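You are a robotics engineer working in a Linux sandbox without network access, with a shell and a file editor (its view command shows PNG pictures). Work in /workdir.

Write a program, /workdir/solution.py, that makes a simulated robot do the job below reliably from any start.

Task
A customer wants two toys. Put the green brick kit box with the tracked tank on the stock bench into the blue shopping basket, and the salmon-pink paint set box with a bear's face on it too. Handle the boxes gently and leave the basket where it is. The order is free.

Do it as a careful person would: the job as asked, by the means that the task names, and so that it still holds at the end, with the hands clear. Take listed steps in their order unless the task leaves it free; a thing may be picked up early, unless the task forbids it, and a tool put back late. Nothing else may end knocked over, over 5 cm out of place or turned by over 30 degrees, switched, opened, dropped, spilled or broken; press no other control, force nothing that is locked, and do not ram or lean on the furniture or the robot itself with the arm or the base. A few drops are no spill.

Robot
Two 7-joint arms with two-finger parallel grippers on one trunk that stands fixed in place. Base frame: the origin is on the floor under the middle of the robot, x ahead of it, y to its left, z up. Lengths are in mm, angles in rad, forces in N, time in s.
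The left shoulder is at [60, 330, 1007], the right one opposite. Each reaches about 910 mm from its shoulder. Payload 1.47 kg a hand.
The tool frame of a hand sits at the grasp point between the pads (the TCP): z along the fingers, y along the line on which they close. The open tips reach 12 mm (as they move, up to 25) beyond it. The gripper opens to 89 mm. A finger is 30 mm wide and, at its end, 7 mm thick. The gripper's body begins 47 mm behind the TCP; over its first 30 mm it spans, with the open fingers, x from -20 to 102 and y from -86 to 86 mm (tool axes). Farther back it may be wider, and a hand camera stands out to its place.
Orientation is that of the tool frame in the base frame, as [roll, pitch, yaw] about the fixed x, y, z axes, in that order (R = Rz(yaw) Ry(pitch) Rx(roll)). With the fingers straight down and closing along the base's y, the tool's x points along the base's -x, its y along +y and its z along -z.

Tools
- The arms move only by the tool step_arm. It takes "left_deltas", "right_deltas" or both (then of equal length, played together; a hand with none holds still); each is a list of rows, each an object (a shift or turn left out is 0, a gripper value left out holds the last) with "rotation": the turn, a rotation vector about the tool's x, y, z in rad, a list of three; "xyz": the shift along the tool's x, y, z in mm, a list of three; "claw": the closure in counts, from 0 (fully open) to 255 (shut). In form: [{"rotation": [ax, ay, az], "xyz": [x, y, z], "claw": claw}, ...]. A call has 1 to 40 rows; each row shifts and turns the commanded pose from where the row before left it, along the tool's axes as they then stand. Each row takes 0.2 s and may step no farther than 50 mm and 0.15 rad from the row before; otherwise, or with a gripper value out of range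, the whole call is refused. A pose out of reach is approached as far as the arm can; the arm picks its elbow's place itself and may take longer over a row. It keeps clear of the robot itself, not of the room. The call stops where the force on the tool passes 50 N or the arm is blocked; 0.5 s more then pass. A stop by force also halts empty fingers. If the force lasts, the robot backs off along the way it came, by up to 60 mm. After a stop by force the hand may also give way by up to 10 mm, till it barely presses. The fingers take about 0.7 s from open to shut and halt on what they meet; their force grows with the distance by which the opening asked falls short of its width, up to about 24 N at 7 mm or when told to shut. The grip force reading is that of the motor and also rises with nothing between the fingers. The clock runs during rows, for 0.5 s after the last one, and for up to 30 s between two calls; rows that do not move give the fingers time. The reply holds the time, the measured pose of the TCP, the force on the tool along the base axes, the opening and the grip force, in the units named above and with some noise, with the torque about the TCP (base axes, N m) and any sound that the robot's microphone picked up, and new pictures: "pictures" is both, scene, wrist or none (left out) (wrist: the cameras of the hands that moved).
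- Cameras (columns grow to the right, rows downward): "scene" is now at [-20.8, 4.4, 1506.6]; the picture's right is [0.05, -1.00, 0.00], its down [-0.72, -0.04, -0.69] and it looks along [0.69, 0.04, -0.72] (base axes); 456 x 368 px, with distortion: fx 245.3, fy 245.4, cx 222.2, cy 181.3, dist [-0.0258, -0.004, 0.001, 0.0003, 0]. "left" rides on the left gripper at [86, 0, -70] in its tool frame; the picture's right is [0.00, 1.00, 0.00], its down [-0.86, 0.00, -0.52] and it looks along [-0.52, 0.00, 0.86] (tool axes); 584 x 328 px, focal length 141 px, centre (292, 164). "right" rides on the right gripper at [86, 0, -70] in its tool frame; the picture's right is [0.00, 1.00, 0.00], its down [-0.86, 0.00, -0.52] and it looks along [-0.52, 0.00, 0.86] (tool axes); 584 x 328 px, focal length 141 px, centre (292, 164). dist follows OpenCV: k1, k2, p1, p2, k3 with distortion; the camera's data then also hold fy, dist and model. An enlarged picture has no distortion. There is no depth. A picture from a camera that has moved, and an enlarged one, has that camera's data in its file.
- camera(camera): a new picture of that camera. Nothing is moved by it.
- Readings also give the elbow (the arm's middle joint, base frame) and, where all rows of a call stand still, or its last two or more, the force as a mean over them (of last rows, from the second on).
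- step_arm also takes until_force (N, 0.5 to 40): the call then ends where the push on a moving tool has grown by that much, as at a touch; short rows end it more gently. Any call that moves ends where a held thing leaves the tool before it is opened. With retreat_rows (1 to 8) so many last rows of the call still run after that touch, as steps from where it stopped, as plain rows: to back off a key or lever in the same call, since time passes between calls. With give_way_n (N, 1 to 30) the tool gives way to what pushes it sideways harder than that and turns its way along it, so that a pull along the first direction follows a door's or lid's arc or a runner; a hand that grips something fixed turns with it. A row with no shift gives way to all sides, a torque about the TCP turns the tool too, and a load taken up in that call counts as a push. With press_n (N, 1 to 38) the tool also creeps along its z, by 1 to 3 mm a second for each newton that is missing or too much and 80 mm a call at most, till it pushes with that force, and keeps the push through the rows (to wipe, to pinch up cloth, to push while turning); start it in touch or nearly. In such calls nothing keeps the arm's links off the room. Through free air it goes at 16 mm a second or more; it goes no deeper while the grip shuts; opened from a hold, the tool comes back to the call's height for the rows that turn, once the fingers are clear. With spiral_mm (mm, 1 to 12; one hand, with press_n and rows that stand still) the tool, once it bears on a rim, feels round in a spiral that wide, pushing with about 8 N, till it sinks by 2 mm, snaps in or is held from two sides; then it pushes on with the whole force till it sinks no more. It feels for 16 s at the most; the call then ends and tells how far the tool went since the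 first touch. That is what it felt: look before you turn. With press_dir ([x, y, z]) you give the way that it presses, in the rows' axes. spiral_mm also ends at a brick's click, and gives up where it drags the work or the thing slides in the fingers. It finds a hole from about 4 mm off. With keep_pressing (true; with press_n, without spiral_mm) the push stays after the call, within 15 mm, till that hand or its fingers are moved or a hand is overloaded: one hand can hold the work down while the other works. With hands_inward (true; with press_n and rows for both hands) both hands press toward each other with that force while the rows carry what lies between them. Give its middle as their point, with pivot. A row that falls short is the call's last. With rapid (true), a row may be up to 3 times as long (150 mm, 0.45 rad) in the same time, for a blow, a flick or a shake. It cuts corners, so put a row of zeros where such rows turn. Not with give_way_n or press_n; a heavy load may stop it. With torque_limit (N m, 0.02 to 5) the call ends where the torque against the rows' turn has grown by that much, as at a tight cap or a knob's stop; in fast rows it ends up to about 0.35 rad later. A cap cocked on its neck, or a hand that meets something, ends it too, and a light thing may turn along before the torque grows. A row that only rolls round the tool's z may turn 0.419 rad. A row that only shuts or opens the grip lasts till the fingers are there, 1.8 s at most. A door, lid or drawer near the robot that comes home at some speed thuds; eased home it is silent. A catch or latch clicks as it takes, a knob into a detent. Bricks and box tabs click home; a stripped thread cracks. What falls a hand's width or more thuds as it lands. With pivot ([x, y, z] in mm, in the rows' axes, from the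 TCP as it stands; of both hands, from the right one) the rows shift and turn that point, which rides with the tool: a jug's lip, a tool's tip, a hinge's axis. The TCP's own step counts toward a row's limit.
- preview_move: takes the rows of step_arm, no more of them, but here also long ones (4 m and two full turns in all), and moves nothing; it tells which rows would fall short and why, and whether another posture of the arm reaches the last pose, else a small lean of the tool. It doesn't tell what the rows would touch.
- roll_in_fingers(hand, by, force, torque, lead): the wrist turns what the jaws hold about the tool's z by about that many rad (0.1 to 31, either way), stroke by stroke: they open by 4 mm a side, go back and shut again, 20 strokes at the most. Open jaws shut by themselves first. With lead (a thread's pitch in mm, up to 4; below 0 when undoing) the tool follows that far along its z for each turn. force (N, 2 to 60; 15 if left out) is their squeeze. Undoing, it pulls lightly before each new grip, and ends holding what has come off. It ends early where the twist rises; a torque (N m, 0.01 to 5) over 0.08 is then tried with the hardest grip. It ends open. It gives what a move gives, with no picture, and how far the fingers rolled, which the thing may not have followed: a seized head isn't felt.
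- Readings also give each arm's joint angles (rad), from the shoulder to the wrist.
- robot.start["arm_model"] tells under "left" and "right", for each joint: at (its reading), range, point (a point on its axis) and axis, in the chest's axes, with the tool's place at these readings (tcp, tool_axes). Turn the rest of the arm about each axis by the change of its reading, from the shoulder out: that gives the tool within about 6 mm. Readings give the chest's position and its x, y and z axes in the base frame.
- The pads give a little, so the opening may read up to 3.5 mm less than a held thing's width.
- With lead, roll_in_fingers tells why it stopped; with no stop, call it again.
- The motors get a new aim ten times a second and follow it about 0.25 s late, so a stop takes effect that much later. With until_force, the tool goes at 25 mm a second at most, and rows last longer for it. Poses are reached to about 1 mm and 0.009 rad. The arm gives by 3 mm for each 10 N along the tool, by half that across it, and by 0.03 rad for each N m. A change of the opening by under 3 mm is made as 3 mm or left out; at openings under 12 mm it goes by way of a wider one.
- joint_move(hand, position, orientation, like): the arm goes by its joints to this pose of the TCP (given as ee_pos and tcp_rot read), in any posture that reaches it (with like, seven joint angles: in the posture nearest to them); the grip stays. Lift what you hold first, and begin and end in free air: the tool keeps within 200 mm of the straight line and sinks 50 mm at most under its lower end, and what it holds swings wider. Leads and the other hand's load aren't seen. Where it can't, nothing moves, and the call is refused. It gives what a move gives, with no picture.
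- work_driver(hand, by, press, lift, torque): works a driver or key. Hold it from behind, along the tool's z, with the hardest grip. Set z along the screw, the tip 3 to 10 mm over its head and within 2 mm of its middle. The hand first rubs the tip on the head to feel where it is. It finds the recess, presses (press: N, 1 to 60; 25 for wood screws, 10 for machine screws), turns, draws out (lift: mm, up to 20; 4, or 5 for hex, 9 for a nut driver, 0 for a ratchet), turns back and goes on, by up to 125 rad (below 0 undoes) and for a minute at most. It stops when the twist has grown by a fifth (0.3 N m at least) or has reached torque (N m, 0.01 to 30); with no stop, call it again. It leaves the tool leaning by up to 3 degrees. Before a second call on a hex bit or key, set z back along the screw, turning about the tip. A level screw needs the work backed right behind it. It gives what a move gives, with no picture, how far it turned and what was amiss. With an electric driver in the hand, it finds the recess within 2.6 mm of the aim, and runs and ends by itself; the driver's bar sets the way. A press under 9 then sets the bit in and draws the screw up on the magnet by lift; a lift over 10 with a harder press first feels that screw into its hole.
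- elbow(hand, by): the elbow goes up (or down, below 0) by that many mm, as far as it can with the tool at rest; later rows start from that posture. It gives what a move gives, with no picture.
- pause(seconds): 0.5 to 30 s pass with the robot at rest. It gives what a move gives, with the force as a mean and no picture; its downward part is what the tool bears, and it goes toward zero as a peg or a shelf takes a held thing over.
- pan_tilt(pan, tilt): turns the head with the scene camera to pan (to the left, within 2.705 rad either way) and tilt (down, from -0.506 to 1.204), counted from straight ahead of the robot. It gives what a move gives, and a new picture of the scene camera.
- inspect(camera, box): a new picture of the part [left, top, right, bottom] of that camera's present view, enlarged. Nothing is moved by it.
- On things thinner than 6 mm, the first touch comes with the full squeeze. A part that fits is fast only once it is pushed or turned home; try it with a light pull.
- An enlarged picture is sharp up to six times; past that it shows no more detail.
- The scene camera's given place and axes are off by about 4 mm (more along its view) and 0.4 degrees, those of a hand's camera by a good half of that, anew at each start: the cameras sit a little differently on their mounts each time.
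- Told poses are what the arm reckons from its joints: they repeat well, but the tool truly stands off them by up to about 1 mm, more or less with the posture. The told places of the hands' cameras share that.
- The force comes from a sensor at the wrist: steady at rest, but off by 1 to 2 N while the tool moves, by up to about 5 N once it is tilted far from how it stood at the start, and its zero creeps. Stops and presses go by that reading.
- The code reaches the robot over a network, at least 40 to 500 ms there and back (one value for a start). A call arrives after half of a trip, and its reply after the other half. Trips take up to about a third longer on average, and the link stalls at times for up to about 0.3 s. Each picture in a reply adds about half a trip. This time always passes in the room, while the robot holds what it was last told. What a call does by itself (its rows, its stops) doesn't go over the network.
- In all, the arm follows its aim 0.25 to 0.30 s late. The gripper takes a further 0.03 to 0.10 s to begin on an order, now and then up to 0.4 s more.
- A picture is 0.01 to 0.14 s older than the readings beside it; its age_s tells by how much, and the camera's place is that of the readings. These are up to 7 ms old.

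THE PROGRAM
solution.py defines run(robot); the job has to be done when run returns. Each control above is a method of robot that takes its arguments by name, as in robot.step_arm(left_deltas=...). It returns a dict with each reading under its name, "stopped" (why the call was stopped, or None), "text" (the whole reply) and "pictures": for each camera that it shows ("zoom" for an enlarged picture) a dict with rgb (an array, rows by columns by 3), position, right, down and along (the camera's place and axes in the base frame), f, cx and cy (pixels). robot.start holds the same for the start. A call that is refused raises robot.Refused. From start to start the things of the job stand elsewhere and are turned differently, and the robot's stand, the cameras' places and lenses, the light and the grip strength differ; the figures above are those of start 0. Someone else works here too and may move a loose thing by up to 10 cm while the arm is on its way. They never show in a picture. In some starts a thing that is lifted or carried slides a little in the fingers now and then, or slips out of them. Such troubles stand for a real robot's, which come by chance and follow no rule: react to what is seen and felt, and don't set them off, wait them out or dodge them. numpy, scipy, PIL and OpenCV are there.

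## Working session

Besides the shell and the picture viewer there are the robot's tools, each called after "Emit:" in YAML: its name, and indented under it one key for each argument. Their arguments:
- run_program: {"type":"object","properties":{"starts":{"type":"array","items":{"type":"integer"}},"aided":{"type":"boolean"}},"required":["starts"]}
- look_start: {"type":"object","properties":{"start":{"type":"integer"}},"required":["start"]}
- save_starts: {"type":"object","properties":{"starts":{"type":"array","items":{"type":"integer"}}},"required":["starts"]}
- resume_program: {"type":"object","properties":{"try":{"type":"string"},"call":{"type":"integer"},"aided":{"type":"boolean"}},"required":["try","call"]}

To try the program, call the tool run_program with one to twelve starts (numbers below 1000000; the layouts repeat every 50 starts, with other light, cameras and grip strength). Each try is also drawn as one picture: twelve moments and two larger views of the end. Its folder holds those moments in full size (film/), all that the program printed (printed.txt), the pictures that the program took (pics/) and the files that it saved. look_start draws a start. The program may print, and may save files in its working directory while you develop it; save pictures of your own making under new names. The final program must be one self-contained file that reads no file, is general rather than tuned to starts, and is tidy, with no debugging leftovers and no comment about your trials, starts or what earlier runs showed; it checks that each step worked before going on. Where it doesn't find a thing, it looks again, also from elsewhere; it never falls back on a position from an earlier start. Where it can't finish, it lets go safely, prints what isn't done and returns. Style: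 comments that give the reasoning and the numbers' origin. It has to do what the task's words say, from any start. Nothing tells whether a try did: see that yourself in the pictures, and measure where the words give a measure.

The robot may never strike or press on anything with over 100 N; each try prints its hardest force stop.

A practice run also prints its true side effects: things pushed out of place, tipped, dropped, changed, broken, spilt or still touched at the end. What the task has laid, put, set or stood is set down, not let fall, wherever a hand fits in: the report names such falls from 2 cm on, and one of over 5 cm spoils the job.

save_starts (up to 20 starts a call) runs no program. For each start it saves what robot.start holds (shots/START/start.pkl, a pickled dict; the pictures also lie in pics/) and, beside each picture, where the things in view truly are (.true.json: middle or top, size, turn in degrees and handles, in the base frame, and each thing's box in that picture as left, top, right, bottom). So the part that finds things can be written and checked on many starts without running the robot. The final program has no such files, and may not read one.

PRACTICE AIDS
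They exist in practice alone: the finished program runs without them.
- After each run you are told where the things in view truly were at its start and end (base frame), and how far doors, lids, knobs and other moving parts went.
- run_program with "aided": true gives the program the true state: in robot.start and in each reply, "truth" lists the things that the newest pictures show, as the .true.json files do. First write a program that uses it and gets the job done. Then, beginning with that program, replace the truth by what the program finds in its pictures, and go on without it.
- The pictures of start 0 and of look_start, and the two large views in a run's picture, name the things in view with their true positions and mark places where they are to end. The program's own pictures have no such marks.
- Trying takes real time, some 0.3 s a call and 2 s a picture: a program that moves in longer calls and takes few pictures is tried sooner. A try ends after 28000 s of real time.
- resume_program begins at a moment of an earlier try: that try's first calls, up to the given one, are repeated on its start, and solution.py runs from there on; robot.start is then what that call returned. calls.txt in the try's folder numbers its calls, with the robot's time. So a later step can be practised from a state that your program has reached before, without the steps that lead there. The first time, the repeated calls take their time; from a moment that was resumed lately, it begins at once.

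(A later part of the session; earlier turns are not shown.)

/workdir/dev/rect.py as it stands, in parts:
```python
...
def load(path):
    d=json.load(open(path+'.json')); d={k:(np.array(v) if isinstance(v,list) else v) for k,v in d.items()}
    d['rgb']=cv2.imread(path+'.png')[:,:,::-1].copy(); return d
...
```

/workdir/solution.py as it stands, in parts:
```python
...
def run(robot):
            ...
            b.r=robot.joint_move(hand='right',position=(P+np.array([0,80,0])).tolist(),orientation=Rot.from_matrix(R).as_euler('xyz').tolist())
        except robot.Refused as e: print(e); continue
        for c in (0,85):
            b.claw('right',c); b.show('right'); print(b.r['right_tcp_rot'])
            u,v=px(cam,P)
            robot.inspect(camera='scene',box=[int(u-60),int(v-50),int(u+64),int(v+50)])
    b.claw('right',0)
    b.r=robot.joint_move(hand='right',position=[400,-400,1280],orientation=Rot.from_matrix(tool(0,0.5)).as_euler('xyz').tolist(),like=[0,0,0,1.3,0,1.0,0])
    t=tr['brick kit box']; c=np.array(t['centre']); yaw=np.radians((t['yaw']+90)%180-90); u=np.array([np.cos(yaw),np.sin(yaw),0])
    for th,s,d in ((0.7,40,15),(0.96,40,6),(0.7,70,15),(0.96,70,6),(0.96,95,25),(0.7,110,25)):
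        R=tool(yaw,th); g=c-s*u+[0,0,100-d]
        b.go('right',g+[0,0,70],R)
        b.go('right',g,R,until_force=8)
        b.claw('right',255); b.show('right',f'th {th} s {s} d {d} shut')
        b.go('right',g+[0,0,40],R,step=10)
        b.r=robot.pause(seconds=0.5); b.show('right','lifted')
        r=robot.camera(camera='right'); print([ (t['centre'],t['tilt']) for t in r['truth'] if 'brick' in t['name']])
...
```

View /tmp/a.png

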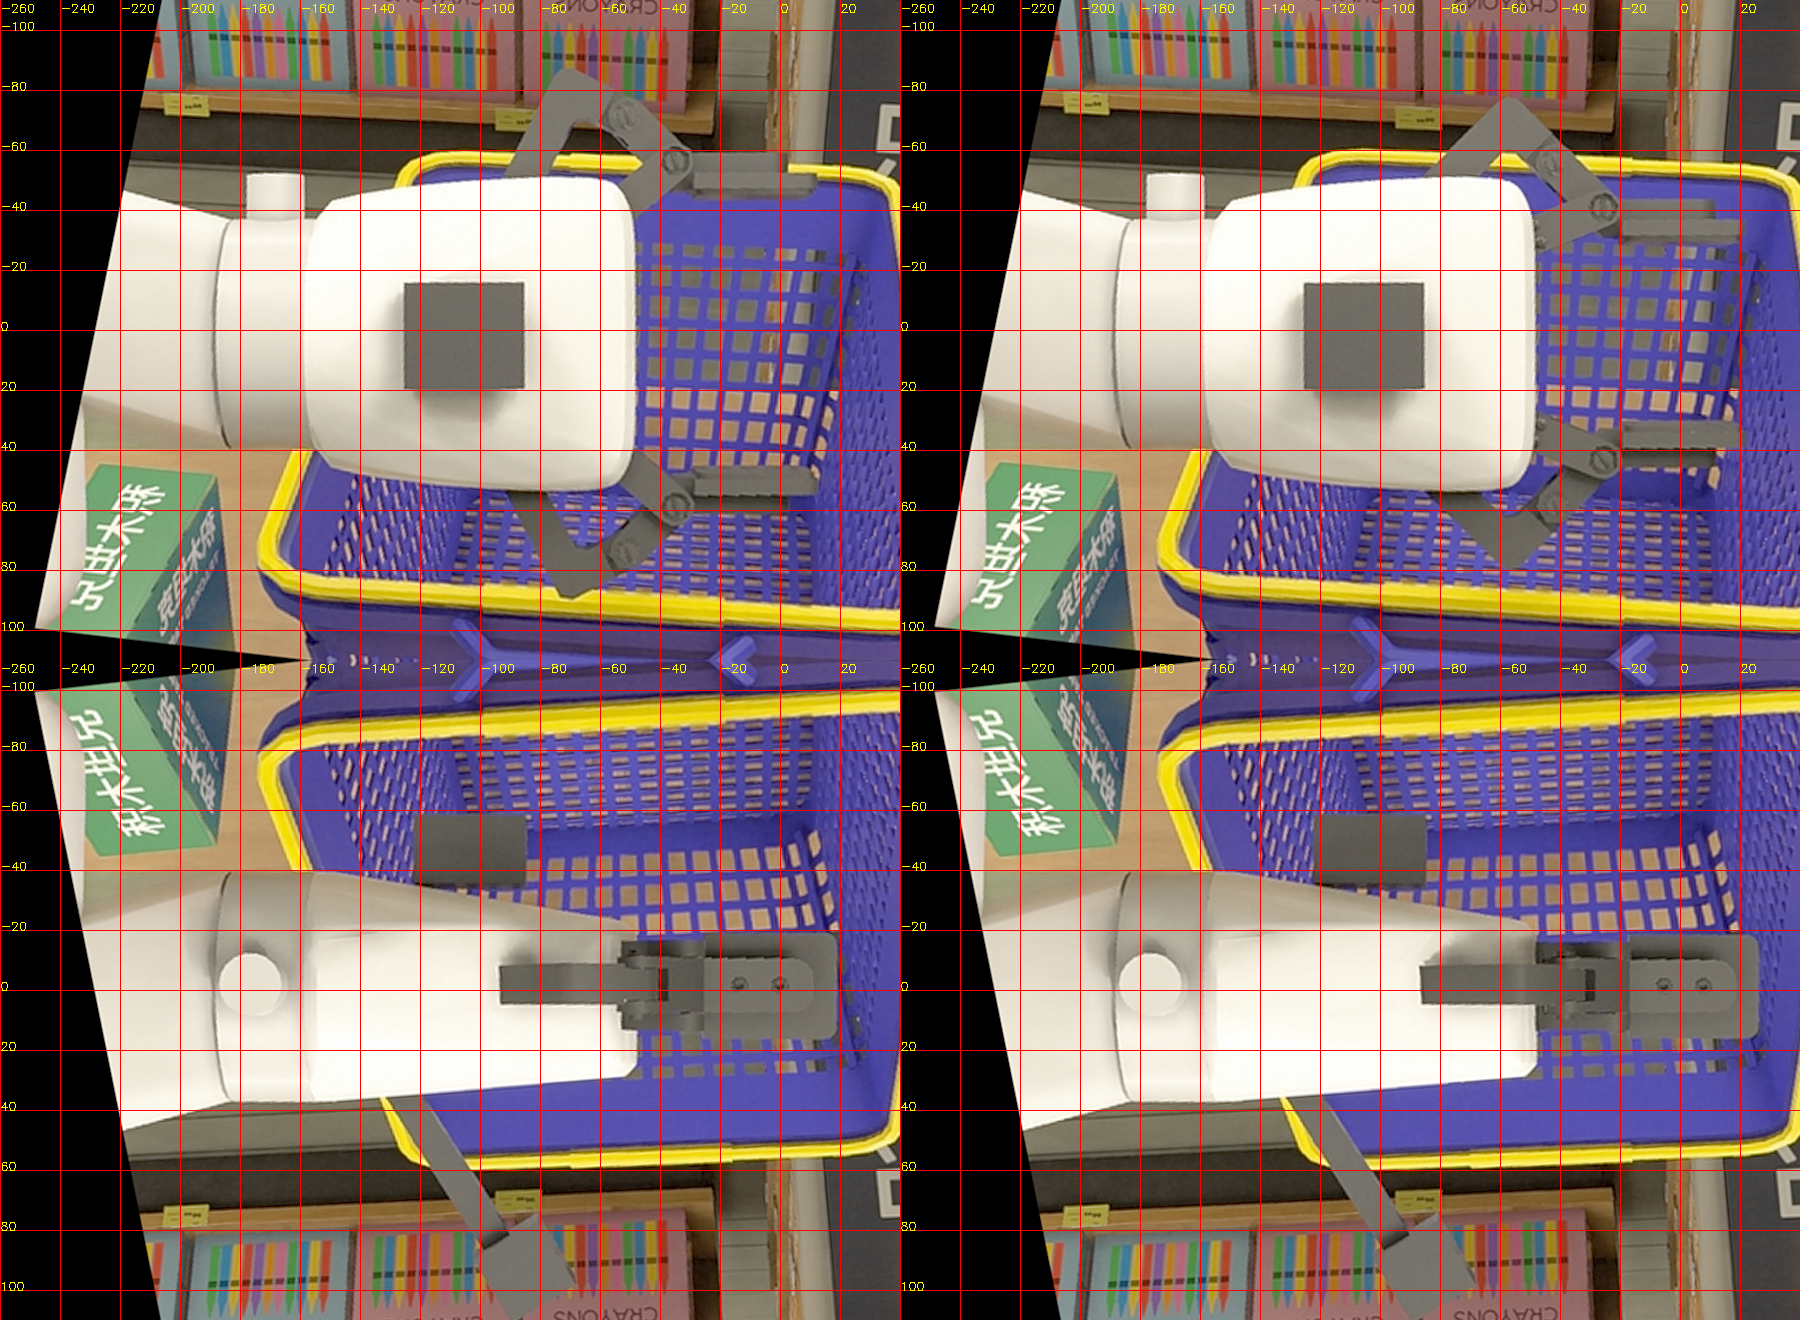

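```bash
cd /workdir; cat > dev/p_geom.py <<'EOF'
from collections import namedtuple
from dataclasses import dataclass, replace

import cv2
import numpy as np
from scipy.optimize import minimize
from scipy.spatial.transform import Rotation

# ---------------------------------------------------------------------------
# The room and the robot (mm, rad, N)
# ---------------------------------------------------------------------------
UP = np.array([0., 0., 1.])
BENCH_Z = 800.                      # top of the stock bench

# The basket, measured in pictures taken from straight above it. Its walls
# taper, and its two yellow handles lie folded on the rim.
FLOOR_Z = BENCH_Z + 6.
FLOOR_HALF = np.array([175., 110.])
MOUTH_HALF = np.array([208., 138.])
CORNER_RADIUS = 25.
RIM_Z = BENCH_Z + 230.              # highest point: the handles' hinges
CARRY_Z = RIM_Z + 35.               # a carried box's lowest corner: room for it to slide a little

SHOULDER = {"left": np.array([60., 330., 1007.]), "right": np.array([60., -330., 1007.])}
# From the arm model: the wrist joint lies 247 behind the TCP and 76 beside the
# tool's axis; upper arm and forearm span 649, of which the arm uses about 640.
WRIST_BACK, WRIST_ASIDE, ARM_SPAN = 247., 76., 636.

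Toy = namedtuple("Toy", "name colour size weight")
BRICK_KIT = Toy("brick kit box", "green", (280., 60., 200.), 4.2)
PAINT_SET = Toy("paint set box", "salmon", (160., 53., 210.), 2.9)


def unit(v):
    return v / np.linalg.norm(v, axis=-1, keepdims=True)


def wrap(angle):
    return (angle + np.pi) % (2 * np.pi) - np.pi


def turn(rotvec):
    """Rotation matrices of rotation vectors, for any leading shape."""
    rotvec = np.asarray(rotvec, float)
    flat = Rotation.from_rotvec(rotvec.reshape(-1, 3)).as_matrix()
    return flat.reshape(rotvec.shape[:-1] + (3, 3))


def yawed(yaw):
    return turn(np.asarray(yaw)[..., None] * UP)


@dataclass
class Pose:
    """A place and a turn; both may carry the same leading axes."""
    p: np.ndarray
    R: np.ndarray

    def __matmul__(self, other):
        return Pose(self.p + (self.R @ other.p[..., None])[..., 0], self.R @ other.R)

    def __getitem__(self, index):
        return Pose(self.p[index], self.R[index])

    def inverse(self):
        back = np.swapaxes(self.R, -1, -2)
        return Pose(-(back @ self.p[..., None])[..., 0], back)

    def place(self, points):
        return self.p[..., None, :] + points @ np.swapaxes(self.R, -1, -2)

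    def local(self, points):
        return (points - self.p) @ self.R

    def shifted(self, by):
        return Pose(self.p + by, self.R)

    @property
    def yaw(self):
        return np.arctan2(self.R[..., 1, 0], self.R[..., 0, 0])


def upright(x, y, z, yaw):
    return Pose(np.stack(np.broadcast_arrays(x, y, z), -1).astype(float), yawed(yaw))


def pointing(yaw, tilt):
    """Tool axes with the camera toward yaw and the fingers tilted that way from straight down."""
    return yawed(yaw) @ turn([0., -tilt, 0.]) @ np.diag([1., -1., -1.])


@dataclass
class Box:
    """A toy's box. Its frame is in the middle of the face it rests on, with z up."""
    toy: Toy
    size: np.ndarray
    pose: Pose

    def distance(self, points):
        beyond = np.abs(self.pose.local(points) - UP * self.size / 2) - self.size / 2
        return np.linalg.norm(np.maximum(beyond, 0), axis=-1) + np.minimum(beyond.max(-1), 0)

    @property
    def middle(self):
        return self.pose.p + self.pose.R[:, 2] * self.size[2] / 2


@dataclass
class Basket:
    """The basket. Its frame is in the middle of its floor, with x along its length."""
    pose: Pose

    def beyond_wall(self, points):
        """How far the points lie outside the inner wall at their own height."""
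        local = self.pose.local(points)
        height = np.clip(local[..., 2:] / (RIM_Z - FLOOR_Z), 0, 1)
        q = np.abs(local[..., :2]) - (FLOOR_HALF + height * (MOUTH_HALF - FLOOR_HALF) - CORNER_RADIUS)
        return np.linalg.norm(np.maximum(q, 0), axis=-1) + np.minimum(q.max(-1), 0) - CORNER_RADIUS

    def distance(self, points):
        # Wall and handle together are 19 thick; the grips on the short ends stand out by 27 more.
        beyond = self.beyond_wall(points)
        thick = np.where(np.abs(self.pose.local(points)[..., 1]) < 65, 46., 19.)
        aside = np.maximum(-beyond, beyond - thick)
        above = points[..., 2] - RIM_Z
        return np.hypot(np.maximum(aside, 0), np.maximum(above, 0)) + np.minimum(np.maximum(aside, above), 0)


def box_points(size, counts=(2, 2, 2)):
    """A grid of points through a box, in its frame; by default its corners."""
    grid = np.meshgrid(*(np.linspace(-.5, .5, n) for n in counts), indexing="ij")
    return (np.stack(grid, -1).reshape(-1, 3) + UP / 2) * size
EOF
cat > dev/p_plan.py <<'EOF'


# ---------------------------------------------------------------------------
# Planning
#
# A box is gripped across its thickness from above and stays upright. It rises
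# in a column over its place, crosses above the rim and sinks in a column in
# the basket. With the fingers straight down an arm reaches only 690 mm, so far
# places need a tilted hand, a grip nearer the box's end, or a box that leans
# toward the robot. Each of these has a cost, as has a narrow gap; the cheapest
# plan is taken.
# ---------------------------------------------------------------------------
PICK_GAP = 24.        # the fingers come down this much wider than the box ...
RELEASE_GAP = 12.     # ... and open by this much in the basket, where room is short
STATIONS = np.linspace(0, 1, 6)     # where a column is checked, from its foot to its top

# (Sideways lean at a column's foot, lean toward the shoulder at its top.) The boxes tip
# at 14 degrees, so from 6 they settle back upright.
LEANS = np.radians([(foot, top) for foot in (0, 3, 6) for top in (0, 10, 20, 30) if top >= foot])


def hand_spheres(opening):
    """Spheres (x, y, z, radius in the tool frame) that cover the hand, from pictures of it."""
    side = opening / 2
    half = [(x, side + 6, z, 8) for x in (-9, 9) for z in (-10, 13)]                # finger
    half += [(0, side + 11, -27, 12), (0, side + 25, -44, 12), (0, side / 2 + 54, -62, 12)]  # linkage
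    half += [(0, 28, -72, 27), (0, 18, -125, 37)]                                   # body
    middle = [(-42, 0, -103, 25), (90, 0, -86, 25), (0, 0, -190, 45), (0, 0, -250, 55)]  # block, camera, wrist
    return np.array(half + [(x, -y, z, r) for x, y, z, r in half] + middle, float)


def grips(box):
    """The ways to hold a box, as (tool pose in the box's frame, cost)."""
    length, _, height = box.size
    found = []
    for tilt in np.radians([0, 15, 28, 38, 46, 53, 60]):
        for offset in length * np.array([0, .09, .18, .27]):
            # As deep as the hand allows, 5 mm short of its inner links (17 aside, 36 behind
            # the TCP) and of its block (58 aside, 85 behind) where that is over the box.
            depth = 36 * np.cos(tilt) - 17 * np.sin(tilt) - 5
            if offset + 58 * np.cos(tilt) + 85 * np.sin(tilt) < length / 2 + 12:
                depth = min(depth, 85 * np.cos(tilt) - 58 * np.sin(tilt) - 5)
            # A shallow grip leaves little room for sliding; the pads hold about 0.4 N m.
            if depth > -3:
                cost = ((31 - depth) / 16) ** 2 + (offset * box.toy.weight / 150) ** 2
                found.append((Pose(np.array([-offset, 0, height - depth]), pointing(0., tilt)), cost))
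    return found


def backed_off(tool, by=75.):
    """The pose from which the fingers come onto a box: above it and back along the fingers."""
    up = np.cross(tool.R[..., 1], np.cross(UP, tool.R[..., 1]))    # upward in the plane of the box
    return tool.shifted(by * unit(unit(up) - tool.R[..., 2]))


def resting(size, xy, z, R):
    """Poses of a box turned by R, the middle of its foot over xy and its lowest corner at z."""
    lowest = (box_points(size) @ R[..., 2, :, None]).min((-1, -2))
    return Pose(np.stack(np.broadcast_arrays(xy[..., 0], xy[..., 1], z - lowest), -1), R)


def column(size, spots, leans, hand):
    """The poses of a box on its way up from upright spots; axes: spot, lean, station."""
    axis = unit(np.cross(UP, SHOULDER[hand] - spots.p))
    along = spots.R[..., 0]
    roll_axis = along * np.sign((axis * along).sum(-1, keepdims=True))
    foot = roll_axis[:, None, None] * leans[:, 0, None, None]
    top = axis[:, None, None] * leans[:, 1, None, None]
    R = turn(foot + (top - foot) * STATIONS[:, None]) @ spots.R[:, None, None]
    z = spots.p[:, None, None, 2]
    return resting(size, spots.p[:, None, None, :2], z + (CARRY_Z - z) * STATIONS, R)


def wrist_place(tool, hand):
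    """Where the wrist joint is, with the arm bent toward it the short way."""
    fingers = tool.R[..., 2]
    behind = tool.p - WRIST_BACK * fingers
    home = SHOULDER[hand] - behind
    return behind + WRIST_ASIDE * unit(home - fingers * (home * fingers).sum(-1, keepdims=True))


def reach_cost(tool, hand):
    """Grows toward the stretched arm and toward the folded one (which spans 140)."""
    span = np.linalg.norm(wrist_place(tool, hand) - SHOULDER[hand], axis=-1)
    cost = (np.maximum(span - 585, 0) / 35) ** 2 + (np.maximum(290 - span, 0) / 50) ** 2
    return np.where(span > ARM_SPAN, np.inf, cost)


def gap_cost(gap):
    """Places are known to about 4 mm; from 28 on a gap is no concern."""
    return np.where(gap < 4, np.inf, (np.maximum(28 - gap, 0) / 9) ** 2)


def clearance(points, obstacles, radius=0.):
    return np.min([(thing.distance(points) - radius).min(-1) for thing in obstacles], 0)


def column_costs(box, spots, holds, hand, obstacles, opening, rests_there):
    """The cost of each spot with each hold, and the lean that gives it."""
    poses = column(box.size, spots, LEANS, hand)
    edges = box_points(box.size, (7, 2, 4) if rests_there else (2, 2, 5))
    gap = clearance(poses.place(edges), obstacles).min(-1)
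    if rests_there:
        # It may stand as close to its neighbour as it likes, as long as it comes no closer.
        gap = gap + np.maximum(12 - gap[:, :1], 0)
    # The last joint turns 175 degrees either way from the camera facing outward.
    outward = spots.p - SHOULDER[hand]
    twist = np.abs(wrap(spots.yaw - np.arctan2(outward[:, 1], outward[:, 0])))
    base = (gap_cost(gap) + np.where(twist > 2.3, np.inf, .15 * twist ** 2)[:, None]
            + LEANS[:, 0] / .03 + (LEANS[:, 1] / .35) ** 2)
    spheres = hand_spheres(opening)
    costs = np.full((len(holds),) + base.shape, np.inf)
    open_ways = np.nonzero(np.isfinite(base))
    poses, base = poses[open_ways], base[open_ways]
    for cost, hold in zip(costs, holds):
        tool = poses @ hold
        total = base + reach_cost(tool, hand).max(-1)
        near = np.isfinite(total)
        foot = tool[near, 0]
        gap = clearance(wrist_place(foot, hand)[:, None], obstacles, 55.)
        for pose in (foot, backed_off(foot, 35.)):
            gap = np.minimum(gap, clearance(pose.place(spheres[:, :3]), obstacles, spheres[:, 3]))
        total[near] += .5 * gap_cost(gap)
        cost[open_ways] = total
    return costs.min(-1).T, costs.argmin(-1).T


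def basket_spots(size, basket):
    """Upright poses of a box all over the basket's floor, at least 6 mm from its edge."""
    spots = []
    for yaw in np.radians(np.arange(0, 360, 7.5 if size[0] > 2 * FLOOR_HALF[1] else 15.)):
        room = FLOOR_HALF - 6 - np.abs(yawed(yaw)[:2, :2]) @ size[:2] / 2
        if room.min() > 0:
            x, y = (np.linspace(-r, r, 1 + 2 * min(int(r / 6) + 1, 6)) for r in room)
            spots += [(a, b, yaw) for a in x for b in y]
    x, y, yaw = np.array(spots).T
    return basket.pose @ upright(x, y, 0., yaw)


def footprint_gaps(a, half_a, b, half_b):
    """The gap between each rectangle a and each rectangle b, along the best separating axis."""
    apart = b.p[None, :, :2] - a.p[:, None, :2]
    between = b.yaw[None, :] - a.yaw[:, None]
    cos, sin = np.abs(np.cos(between)), np.abs(np.sin(between))
    gaps = []
    for axes, own, other in ((a.R[:, None], half_a, half_b), (b.R[None, :], half_b, half_a)):
        for k in (0, 1):
            gaps.append(np.abs((apart * axes[..., :2, k]).sum(-1)) - own[k] - other[k] * cos - other[1 - k] * sin)
    return np.max(gaps, 0)


@dataclass
class Plan:
    hand: str
    hold: Pose          # the tool in the box's frame
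    pick: Pose          # the box where it stands, its x toward the hand camera's side
    pick_lean: int
    spot: Pose          # the box where it is to stand
    spot_lean: int
    cost: float


def plans_for(box, hand, basket, others):
    """For each spot in the basket that can be served: the cheapest plan."""
    holds, hold_costs = zip(*grips(box))
    obstacles = [basket] + others
    picks = upright(*box.pose.p, box.pose.yaw + np.array([0, np.pi]))
    picks.p = np.tile(picks.p, (2, 1))
    pick_costs, pick_leans = column_costs(box, picks, holds, hand, obstacles, box.size[1] + PICK_GAP, True)
    side = pick_costs.argmin(0)
    hold_costs = hold_costs + pick_costs.min(0)
    usable = np.nonzero(np.isfinite(hold_costs))[0]
    if not len(usable):
        return []
    spots = basket_spots(box.size, basket)
    costs, leans = column_costs(box, spots, [holds[h] for h in usable], hand, obstacles,
                                box.size[1] + RELEASE_GAP, False)
    costs += hold_costs[usable]
    plans = []
    for s in np.nonzero(np.isfinite(costs.min(1)))[0]:
        k = costs[s].argmin()
        h = usable[k]
        plans.append(Plan(hand, holds[h], picks[side[h]], pick_leans[side[h], h], spots[s], leans[s, k], costs[s, k]))
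    return plans


def stacked(poses):
    return Pose(np.array([pose.p for pose in poses]), np.array([pose.R for pose in poses]))


def leaving_room(plans, box, next_plans, next_box):
    """Each plan's cost together with that of the best plan that it leaves for the next box."""
    spots = stacked([plan.spot for plan in plans])
    next_spots = stacked([plan.spot for plan in next_plans])
    fingers = Pose(stacked([plan.spot @ plan.hold for plan in next_plans]).p, next_spots.R)
    finger_half = np.array([30., (next_box.size[1] + RELEASE_GAP) / 2 + 18])
    half = box.size[:2] / 2
    cost = (gap_cost(footprint_gaps(spots, half, next_spots, next_box.size[:2] / 2) - 3)
            + .5 * gap_cost(footprint_gaps(spots, half, fingers, finger_half) - 3)
            + [plan.cost for plan in next_plans])
    return cost.min(1) + [plan.cost for plan in plans], cost.argmin(1)
EOF
cat > dev/t_plan.py <<'EOF'
import sys, json, time
exec(open('dev/p_geom.py').read()+open('dev/p_plan.py').read())
def layout(i):
    t={x['name']:x for x in json.load(open(f'shots/{i}/pics/000_scene.true.json'))['things']}
    mk=lambda toy,n: Box(toy,np.array(toy.size),upright(*t[n]['centre'][:2],BENCH_Z,np.radians(t[n]['yaw'])))
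    b=t['shopping basket']
    return mk(BRICK_KIT,'brick kit box'),mk(PAINT_SET,'craft kit box'),Basket(upright(*b['centre'][:2],FLOOR_Z,np.radians(b['yaw'])))
def desc(p,basket,box):
    l=basket.pose.inverse()@p.spot
    top=column(box.size,stacked([p.spot]),LEANS[[p.spot_lean]],p.hand)[0,0]@p.hold
    sp=np.linalg.norm(wrist_place(top,p.hand)-SHOULDER[p.hand],axis=-1)
    return f"{p.hand[0]} c{p.cost:5.1f} tilt {np.degrees(np.arccos(-p.hold.R[2,2])):2.0f} off {-p.hold.p[0]:2.0f} pl {np.degrees(LEANS[p.pick_lean]).round()} spot {l.p[:2].round()} {np.degrees(l.yaw):4.0f} sl {np.degrees(LEANS[p.spot_lean]).round()} span {sp[0]:.0f} {sp.max():.0f}"
if __name__=='__main__':
  for i in map(int,sys.argv[1:]) if sys.argv[1:] else range(20):
    a,b,k=layout(i); t0=time.time()
    pa=plans_for(a,'right',k,[b]); t1=time.time(); pb=plans_for(b,'left',k,[]); t2=time.time()
    if not pa or not pb: print(i,'NONE',len(pa),len(pb)); continue
    c,j=leaving_room(pa,a,pb,b); m=c.argmin()
    print(i,len(pa),len(pb),f'{t1-t0:.1f} {t2-t1:.1f} {time.time()-t2:.1f}s tot {c[m]:.1f}\n    ',desc(pa[m],k,a),'\n    ',desc(pb[j[m]],k,b))
EOF
python3 dev/t_plan.py
```

```text
0 1005 970 2.9 2.4 0.3s tot 8.6
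     r c  3.7 tilt 38 off  0 pl [0. 0.] spot [ 0. 37.] -173 sl [ 0. 20.] span 604 604 
     l c  3.3 tilt 28 off 29 pl [ 0. 10.] spot [ 59. -52.]  180 sl [ 0. 20.] span 599 599
1 1278 2484 3.1 4.8 1.1s tot 6.7
     r c  3.5 tilt 38 off  0 pl [ 0. 20.] spot [-5. 37.] -173 sl [0. 0.] span 369 524 
     l c  1.6 tilt 15 off 14 pl [0. 0.] spot [ 59. -52.]  180 sl [0. 0.] span 426 596
2 1111 2028 3.2 3.7 0.7s tot 7.7
     r c  3.9 tilt 28 off  0 pl [ 0. 10.] spot [  6. -49.]    0 sl [ 0. 10.] span 492 577 
     l c  3.1 tilt 28 off  0 pl [ 0. 10.] spot [-44.  52.]    0 sl [ 0. 10.] span 503 583
3 796 2113 1.9 4.1 0.5s tot 14.3
     r c  7.3 tilt 38 off 25 pl [0. 0.] spot [-16. -26.]  -15 sl [ 0. 20.] span 634 634 
     l c  5.1 tilt 15 off  0 pl [0. 0.] spot [71. 48.]  -15 sl [ 0. 20.] span 605 611
4 1005 1300 2.2 2.6 0.4s tot 8.6
     r c  5.1 tilt 38 off  0 pl [0. 0.] spot [ -6. -49.]   -0 sl [ 0. 20.] span 609 609 
     l c  2.8 tilt 38 off 14 pl [0. 0.] spot [-59.  52.]   -0 sl [ 0. 10.] span 535 595
5 1348 2420 3.5 5.0 1.3s tot 5.6
     r c  1.4 tilt 15 off  0 pl [0. 0.] spot [ -5. -37.]   -8 sl [ 0. 10.] span 500 598 
     l c  2.1 tilt 28 off  0 pl [ 0. 10.] spot [59. 52.]    0 sl [ 0. 10.] span 499 578
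6 1050 1627 4.0 3.4 0.6s tot 8.1
     r c  2.6 tilt 28 off  0 pl [0. 0.] spot [-5. 37.] -173 sl [ 0. 20.] span 552 567 
     l c  3.8 tilt 15 off 14 pl [ 0. 10.] spot [ 59. -52.]  180 sl [ 0. 20.] span 575 584
7 73 514 1.4 2.1 0.0s tot 38.0
     r c 19.2 tilt 53 off 50 pl [0. 0.] spot [-33.  -8.]  -30 sl [ 3. 20.] span 634 634 
     l c 13.7 tilt 28 off 43 pl [0. 0.] spot [123.  20.]  -75 sl [ 3. 20.] span 632 632
8 1111 2028 3.7 4.0 0.8s tot 5.9
     r c  3.2 tilt 28 off  0 pl [0. 0.] spot [  6. -49.]    0 sl [ 0. 10.] span 492 577 
     l c  2.0 tilt 28 off  0 pl [0. 0.] spot [-44.  52.]    0 sl [ 0. 10.] span 503 583
9 1005 1976 3.0 4.0 0.7s tot 10.2
     r c  7.6 tilt 38 off 25 pl [ 3. 10.] spot [  6. -49.]    0 sl [ 0. 10.] span 485 558 
     l c  1.9 tilt 28 off  0 pl [0. 0.] spot [-44.  52.]    0 sl [ 0. 10.] span 503 581
10 1168 2132 3.9 4.5 1.0s tot 8.2
     r c  3.7 tilt 28 off  0 pl [ 0. 10.] spot [ -6. -49.]    0 sl [ 0. 10.] span 505 587 
     l c  3.8 tilt 28 off  0 pl [ 0. 20.] spot [-15.  52.]    0 sl [ 0. 10.] span 500 580
11 1276 2263 3.7 4.8 1.2s tot 5.7
     r c  3.2 tilt 28 off  0 pl [0. 0.] spot [-6. 49.]  180 sl [ 0. 10.] span 473 564 
     l c  1.8 tilt 15 off  0 pl [0. 0.] spot [ 59. -52.]  180 sl [ 0. 10.] span 486 583
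12 1095 2457 4.0 4.9 1.0s tot 5.0
     r c  0.8 tilt 15 off  0 pl [0. 0.] spot [ -5. -37.]   -8 sl [ 0. 10.] span 463 571 
     l c  2.1 tilt 28 off  0 pl [0. 0.] spot [59. 52.]   -0 sl [ 0. 10.] span 517 594
13 1224 1789 3.3 3.5 0.7s tot 7.3
     r c  3.5 tilt 28 off  0 pl [ 0. 10.] spot [  0. -49.]    0 sl [ 0. 10.] span 500 584 
     l c  3.1 tilt 28 off  0 pl [ 0. 20.] spot [-59.  52.]    0 sl [ 0. 10.] span 499 578
14 347 1552 1.4 3.1 0.2s tot 17.9
     r c  7.3 tilt 46 off 25 pl [0. 0.] spot [22.  0.]  150 sl [ 0. 20.] span 624 624 
     l c 10.0 tilt 15 off 29 pl [0. 0.] spot [-85. -58.]  -15 sl [ 0. 20.] span 624 625
15 1053 1710 3.1 3.4 0.7s tot 10.6
     r c  6.6 tilt 28 off  0 pl [ 6. 10.] spot [  5. -37.]    7 sl [ 0. 10.] span 535 608 
     l c  2.3 tilt 28 off 14 pl [0. 0.] spot [-59.  52.]    0 sl [ 0. 10.] span 519 593
16 1337 2549 3.8 7.2 1.3s tot 6.4
     r c  1.1 tilt 15 off  0 pl [0. 0.] spot [  5. -37.] -173 sl [ 0. 10.] span 498 596 
     l c  3.5 tilt 28 off 14 pl [ 0. 20.] spot [-59.  52.]   -0 sl [0. 0.] span 364 548
17 1221 2273 3.7 4.7 1.1s tot 6.4
     r c  4.1 tilt 38 off  0 pl [ 0. 10.] spot [-6. 49.]  180 sl [0. 0.] span 435 574 
     l c  1.7 tilt 15 off  0 pl [0. 0.] spot [ 59. -52.]  180 sl [ 0. 10.] span 489 586
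18 1297 1922 3.9 2.2 0.8s tot 7.9
     r c  1.9 tilt 28 off  0 pl [0. 0.] spot [  5. -37.]    7 sl [ 0. 10.] span 513 593 
     l c  4.9 tilt 28 off 43 pl [0. 0.] spot [-59.  52.]    0 sl [0. 0.] span 401 565
19 1118 1746 3.3 3.5 0.7s tot 6.8
     r c  1.9 tilt 28 off  0 pl [0. 0.] spot [-5. 37.] -173 sl [ 0. 10.] span 513 592 
     l c  3.2 tilt 28 off 14 pl [ 0. 20.] spot [ 59. -52.]  180 sl [ 0. 10.] span 514 589
```

```bash
cd /workdir; python3 - <<'EOF'
s=open('dev/p_plan.py').read()
old=s[s.index("def column_costs("):s.index("def basket_spots(")]
new='''def column_costs(box, spots, holds, hand, obstacles, picking):
    """The cost of each spot with each hold, and the lean that gives it."""
    poses = column(box.size, spots, LEANS, hand)
    edges = box_points(box.size, (7, 2, 4) if picking else (2, 2, 5))
    gap = clearance(poses.place(edges), obstacles).min(-1)
    if picking:
        # It may stand as close to its neighbour as it likes, as long as it comes no closer.
        gap = gap + np.maximum(12 - clearance(box.pose.place(edges), obstacles), 0)
    # The last joint turns 175 degrees either way from the camera facing outward.
    outward = spots.p - SHOULDER[hand]
    twist = np.abs(wrap(spots.yaw - np.arctan2(outward[:, 1], outward[:, 0])))
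    base = gap_cost(gap) + np.where(twist > 2.1, np.inf, .15 * twist ** 2)[:, None] + (LEANS[:, 1] / .35) ** 2
    base += np.where(picking & (LEANS[:, 0] > 0), np.inf, LEANS[:, 0] / .02)
    spheres = hand_spheres(box.size[1] + (PICK_GAP if picking else RELEASE_GAP))
    costs = np.full((len(holds),) + base.shape, np.inf)
    open_ways = np.nonzero(np.isfinite(base))
    poses, base = poses[open_ways], base[open_ways]
    for cost, hold in zip(costs, holds):
        tool = poses @ hold
        total = base + reach_cost(tool, hand).max(-1)
        near = np.isfinite(total)
        foot = tool[near, 0]
        gap = clearance(wrist_place(foot, hand)[:, None], obstacles, 55.)
        for pose in (foot, backed_off(foot, 35.)):
            gap = np.minimum(gap, clearance(pose.place(spheres[:, :3]), obstacles, spheres[:, 3]))
        total[near] += .5 * gap_cost(gap + 4)
        cost[open_ways] = total
    return costs.min(-1).T, costs.argmin(-1).T


'''
s=s.replace(old,new)
old=s[s.index("@dataclass\nclass Plan"):s.index("def stacked(")]
new='''@dataclass
class Pick:
    hand: str
    hold: Pose          # the tool in the box's frame
    pose: Pose          # the box once gripped, its x toward the hand camera's side
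    lean: int
    cost: float


@dataclass
class Place:
    pick: Pick
    pose: Pose          # the box where it is to stand
    lean: int
    cost: float         # with that of the pick


def gripped_pose(box, hold, yaw):
    """The box turned to yaw about the point where it is held."""
    flip = np.pi * (np.abs(wrap(yaw - box.pose.yaw)) > np.pi / 2)
    point = (box.pose @ upright(0., 0., 0., flip) @ hold).p
    return Pose(point - yawed(yaw) @ hold.p, yawed(yaw))


def picks_of(box, hand, obstacles):
    """For each hold that can be taken, the cheapest way to take it."""
    # Open fingers fit over a box that is askew by up to 0.4 rad and turn it as they shut.
    # That brings a far box which stands across the arm into reach.
    askew = np.tile([0, -.2, .2, -.4, .4], 2)
    yaws = box.pose.yaw + askew + np.repeat([0, np.pi], 5)
    picks = []
    for hold, hold_cost in grips(box):
        poses = gripped_pose(box, hold, yaws)
        costs, leans = column_costs(box, poses, [hold], hand, obstacles, True)
        costs = costs[:, 0] + 35 * np.abs(askew) + hold_cost
        k = costs.argmin()
        if np.isfinite(costs[k]):
            picks.append(Pick(hand, hold, poses[k], leans[k, 0], costs[k]))
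    return picks


def places_of(box, picks, basket, others):
    """For each spot in the basket that one of these picks (of one hand) can serve, the cheapest way."""
    if not picks:
        return []
    spots = basket_spots(box.size, basket)
    costs, leans = column_costs(box, spots, [pick.hold for pick in picks], picks[0].hand, [basket] + others, False)
    costs += [pick.cost for pick in picks]
    return [Place(picks[k], spots[s], leans[s, k], costs[s, k])
            for s, k in enumerate(costs.argmin(1)) if np.isfinite(costs[s, k])]


'''
s=s.replace(old,new)
s=s.replace("plan.spot @ plan.hold","plan.pose @ plan.pick.hold").replace("plan.spot","plan.pose")
open('dev/p_plan.py','w').write(s)
EOF
cat > dev/p_aided.py <<'EOF'


import json
class Trouble(Exception):
    pass


def rows_through(start, path, step, swing):
    rows, at = [], start
    for goal in path:
        rotvec = Rotation.from_matrix(at.R.T @ goal.R).as_rotvec()
        count = int(max(np.linalg.norm(goal.p - at.p) / step, np.linalg.norm(rotvec) / swing)) + 1
        for k in range(count):
            axes = at.R @ turn(rotvec * k / count)
            rows.append({"xyz": ((goal.p - at.p) @ axes / count).tolist(), "rotation": (rotvec / count).tolist()})
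        at = goal
    return rows


def crossing(size, start, goal, count=6):
    def split(R):
        axis = np.cross(UP, R[:, 2])
        lean = axis / np.sinc(np.arccos(np.clip(R[2, 2], -1, 1)) / np.pi)
        return np.append(lean, Pose(None, turn(-lean) @ R).yaw)
    share = np.linspace(0, 1, count + 1)[1:, None]
    angles = split(start.R) * (1 - share) + split(goal.R) * share
    return resting(size, start.p * (1 - share) + goal.p * share, CARRY_Z, turn(angles[:, :3]) @ yawed(angles[:, 3]))


class Job:
    def __init__(self, robot):
        self.robot, self.now = robot, robot.start
        self.truth = {}
        self.log = []
        self.note(robot.start, 'start')

    def note(self, r, tag):
        for t in r.get('truth', []):
            self.truth[t['name']] = t
        if r.get('pictures'):
            self.log.append(dict(tag=tag, pictures=r['pictures'], truth=dict(self.truth), seen=[t['name'] for t in r.get('truth', [])],
                                 now={k: v for k, v in self.now.items() if k not in ('pictures', 'truth', 'arm_model')}))

    def tool(self, hand):
        return Pose(np.array(self.now[hand + "_ee_pos"], float), Rotation.from_euler("xyz", self.now[hand + "_tcp_rot"]).as_matrix())

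    def show(self, hand, tag):
        r = self.now
        print(f"{r['clock']:6.1f} {tag:10s}", r[hand+'_ee_pos'], 'F', r[hand+'_wrist_force'], 'T', r[hand+'_ft_torque'], 'w', r[hand+'_grip_width'], r[hand+'_finger_force'], 'q', np.round(r[hand+'_joint angles'], 1).tolist(), r['stopped'] or '',
              [l for l in r['text'].split('\n') if 'sound' in l or 'short' in l])

    def move(self, hand, path, step=40., swing=.12, tag='', **options):
        rows = rows_through(self.tool(hand), path, step, swing)
        while rows:
            self.now = self.robot.step_arm(**{hand + "_deltas": rows[:40]}, **options)
            rows = rows[40:]
            if self.now["stopped"]:
                break
        self.show(hand, tag)
        err = np.linalg.norm(self.tool(hand).p - path[-1].p)
        if err > 3 and not self.now['stopped']: print('   ERR', err)
        return self.now["stopped"]

    def fingers(self, hand, opening):
        self.now = self.robot.step_arm(**{hand + "_deltas": [{"claw": int(np.clip(255 * (1 - opening / 88.8), 0, 255))}]})
        self.show(hand, 'fingers')

    def look(self, camera, tag, box=None):
        r = self.robot.inspect(camera=camera, box=box) if box else self.robot.camera(camera=camera)
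        self.note(r, tag)
        print('       ', tag, [(t['name'][:5], t['centre'], t['yaw'], t['tilt']) for t in r['truth'] if 'kit' in t['name'] or 'shopping' in t['name']])

    def box(self, toy):
        t = self.truth['brick kit box' if toy is BRICK_KIT else 'craft kit box']
        if t['tilt'] > 5: return None
        return Box(toy, np.array(toy.size), upright(*t['centre'][:2], t['centre'][2] - toy.size[2] / 2, np.radians(t['yaw'])))

    def basket(self):
        t = self.truth['shopping basket']
        return Basket(upright(*t['centre'][:2], FLOOR_Z, np.radians(t['yaw'])))

    def park_pose(self, hand):
        return Pose(np.array([330., np.sign(SHOULDER[hand][1]) * 520, 1270.]), pointing(0., .4))

    def deliver(self, toy, hand, nxt):
        box, basket = self.box(toy), self.basket()
        if box is None: raise Trouble('lying')
        other = self.box(PAINT_SET if toy is BRICK_KIT else BRICK_KIT)
        others = [other] if other else []
        places = places_of(box, picks_of(box, hand, [basket] + others), basket, others)
        if not places: raise Trouble('no plan')
        costs = np.array([p.cost for p in places])
        if nxt:
            later = places_of(other, picks_of(other, 'left', [basket]), basket, [])
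            costs, _ = leaving_room(places, box, later, other)
        place = places[costs.argmin()]
        pick = place.pick
        print('PLAN', toy.name, round(place.cost, 1), 'tilt', np.degrees(np.arccos(-pick.hold.R[2, 2])).round(), pick.hold.p.round(), 'askew', wrap(2 * (pick.pose.yaw - box.pose.yaw)).round(2) / 2, np.degrees(LEANS[[pick.lean, place.lean]]).round().tolist(), (basket.pose.inverse() @ place.pose).p.round())
        grip = pick.pose @ pick.hold
        self.move(hand, [backed_off(grip, 170.), backed_off(grip, 110.)], tag='hover')
        self.look(hand, 'hover ' + toy.colour)
        self.look('scene', 'hover ' + toy.colour)
        if np.linalg.norm(self.box(toy).pose.p - box.pose.p) > 4: raise Trouble('moved at hover')
        if pick.cost < 7: self.fingers(hand, box.size[1] + PICK_GAP)
        self.move(hand, [backed_off(grip, 65.)], tag='low')
        self.look(hand, 'low ' + toy.colour)
        if np.linalg.norm(self.box(toy).pose.p - box.pose.p) > 4: raise Trouble('moved at low')
        stop = self.move(hand, [grip], until_force=4, tag='grip')
        self.look(hand, 'astride ' + toy.colour)
        if stop or np.linalg.norm(self.box(toy).pose.p - box.pose.p) > 4: raise Trouble('moved at grip')
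        self.fingers(hand, 0)
        self.look(hand, 'shut ' + toy.colour)
        up = column(box.size, stacked([pick.pose]), LEANS[[pick.lean]], hand)[0, 0]
        down = column(box.size, stacked([place.pose]), LEANS[[place.lean]], hand)[0, 0]
        over = crossing(box.size, up[-1], down[-1])
        path = list(up[1:] @ pick.hold) + list(over @ pick.hold) + list(down[-2::-1] @ pick.hold)
        print(self.robot.preview_move(**{hand + '_deltas': rows_through(self.tool(hand), path, 1000, 1)})['text'])
        if self.move(hand, [grip.shifted(15 * UP)], step=8., tag='lift'): raise Trouble('lift')
        if self.move(hand, list(up[1:] @ pick.hold), step=25., tag='up'): raise Trouble('up')
        self.look(hand, 'up ' + toy.colour)
        if self.move(hand, list(over @ pick.hold), step=30., swing=.08, tag='over'): raise Trouble('over')
        self.look(hand, 'over ' + toy.colour)
        self.look('scene', 'over ' + toy.colour)
        if self.now[hand + '_grip_width'] < 40: raise Trouble('lost')
        path = list(down[-2::-1] @ pick.hold)
        stop = self.move(hand, path + [path[-1].shifted(-8 * UP)], until_force=5, tag='down')
        print('   height left', self.tool(hand).p[2] - path[-1].p[2])
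        if self.now[hand + '_grip_width'] < 40: raise Trouble('lost down')
        self.look(hand, 'down ' + toy.colour)
        self.fingers(hand, box.size[1] + RELEASE_GAP)
        at = self.tool(hand)
        self.move(hand, [backed_off(at, 60.)], step=15., tag='off')
        self.move(hand, [backed_off(at, 170.)], tag='off')
        self.look(hand, 'off ' + toy.colour)

    def run(self):
        for hand in SHOULDER:
            goal = self.park_pose(hand)
            self.now = self.robot.joint_move(hand=hand, position=goal.p.tolist(), orientation=Rotation.from_matrix(goal.R).as_euler("xyz").tolist(), like=[-.6, -.6, 0, 1.9, 0, 1.4, -.6])
            self.show(hand, 'park')
        self.now = self.robot.pan_tilt(pan=0., tilt=.75)
        self.note(self.now, 'survey')
        self.look('scene', 'survey zoom', [114, 92, 342, 276])
        for toy, hand in ((BRICK_KIT, 'right'), (PAINT_SET, 'left')):
            for attempt in range(3):
                done = False
                try:
                    self.deliver(toy, hand, toy is BRICK_KIT)
                    done = True
                except Trouble as e:
                    print('TROUBLE', e)
                    if str(e) in ('lying', 'no plan'): break
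                    self.now = self.robot.pause(seconds=1); self.show(hand, 'after')
                    self.look(hand, 'trouble ' + toy.colour)
                    self.fingers(hand, 89)
                    self.move(hand, [backed_off(self.tool(hand), 100.)], tag='away')
                self.fingers(hand, 89)
                self.move(hand, [self.park_pose(hand)], tag='park')
                self.look('scene', 'after ' + toy.colour)
                if done or np.linalg.norm((np.array(self.truth['brick kit box' if toy is BRICK_KIT else 'craft kit box']['centre']) - self.basket().pose.p)[:2]) < 150: break


def run(robot):
    import pickle
    job = Job(robot)
    try:
        job.run()
    finally:
        pickle.dump(job.log, open('log.pkl', 'wb'))
EOF
cat dev/p_geom.py dev/p_plan.py dev/p_aided.py > solution.py
```

```text
(no output)
```

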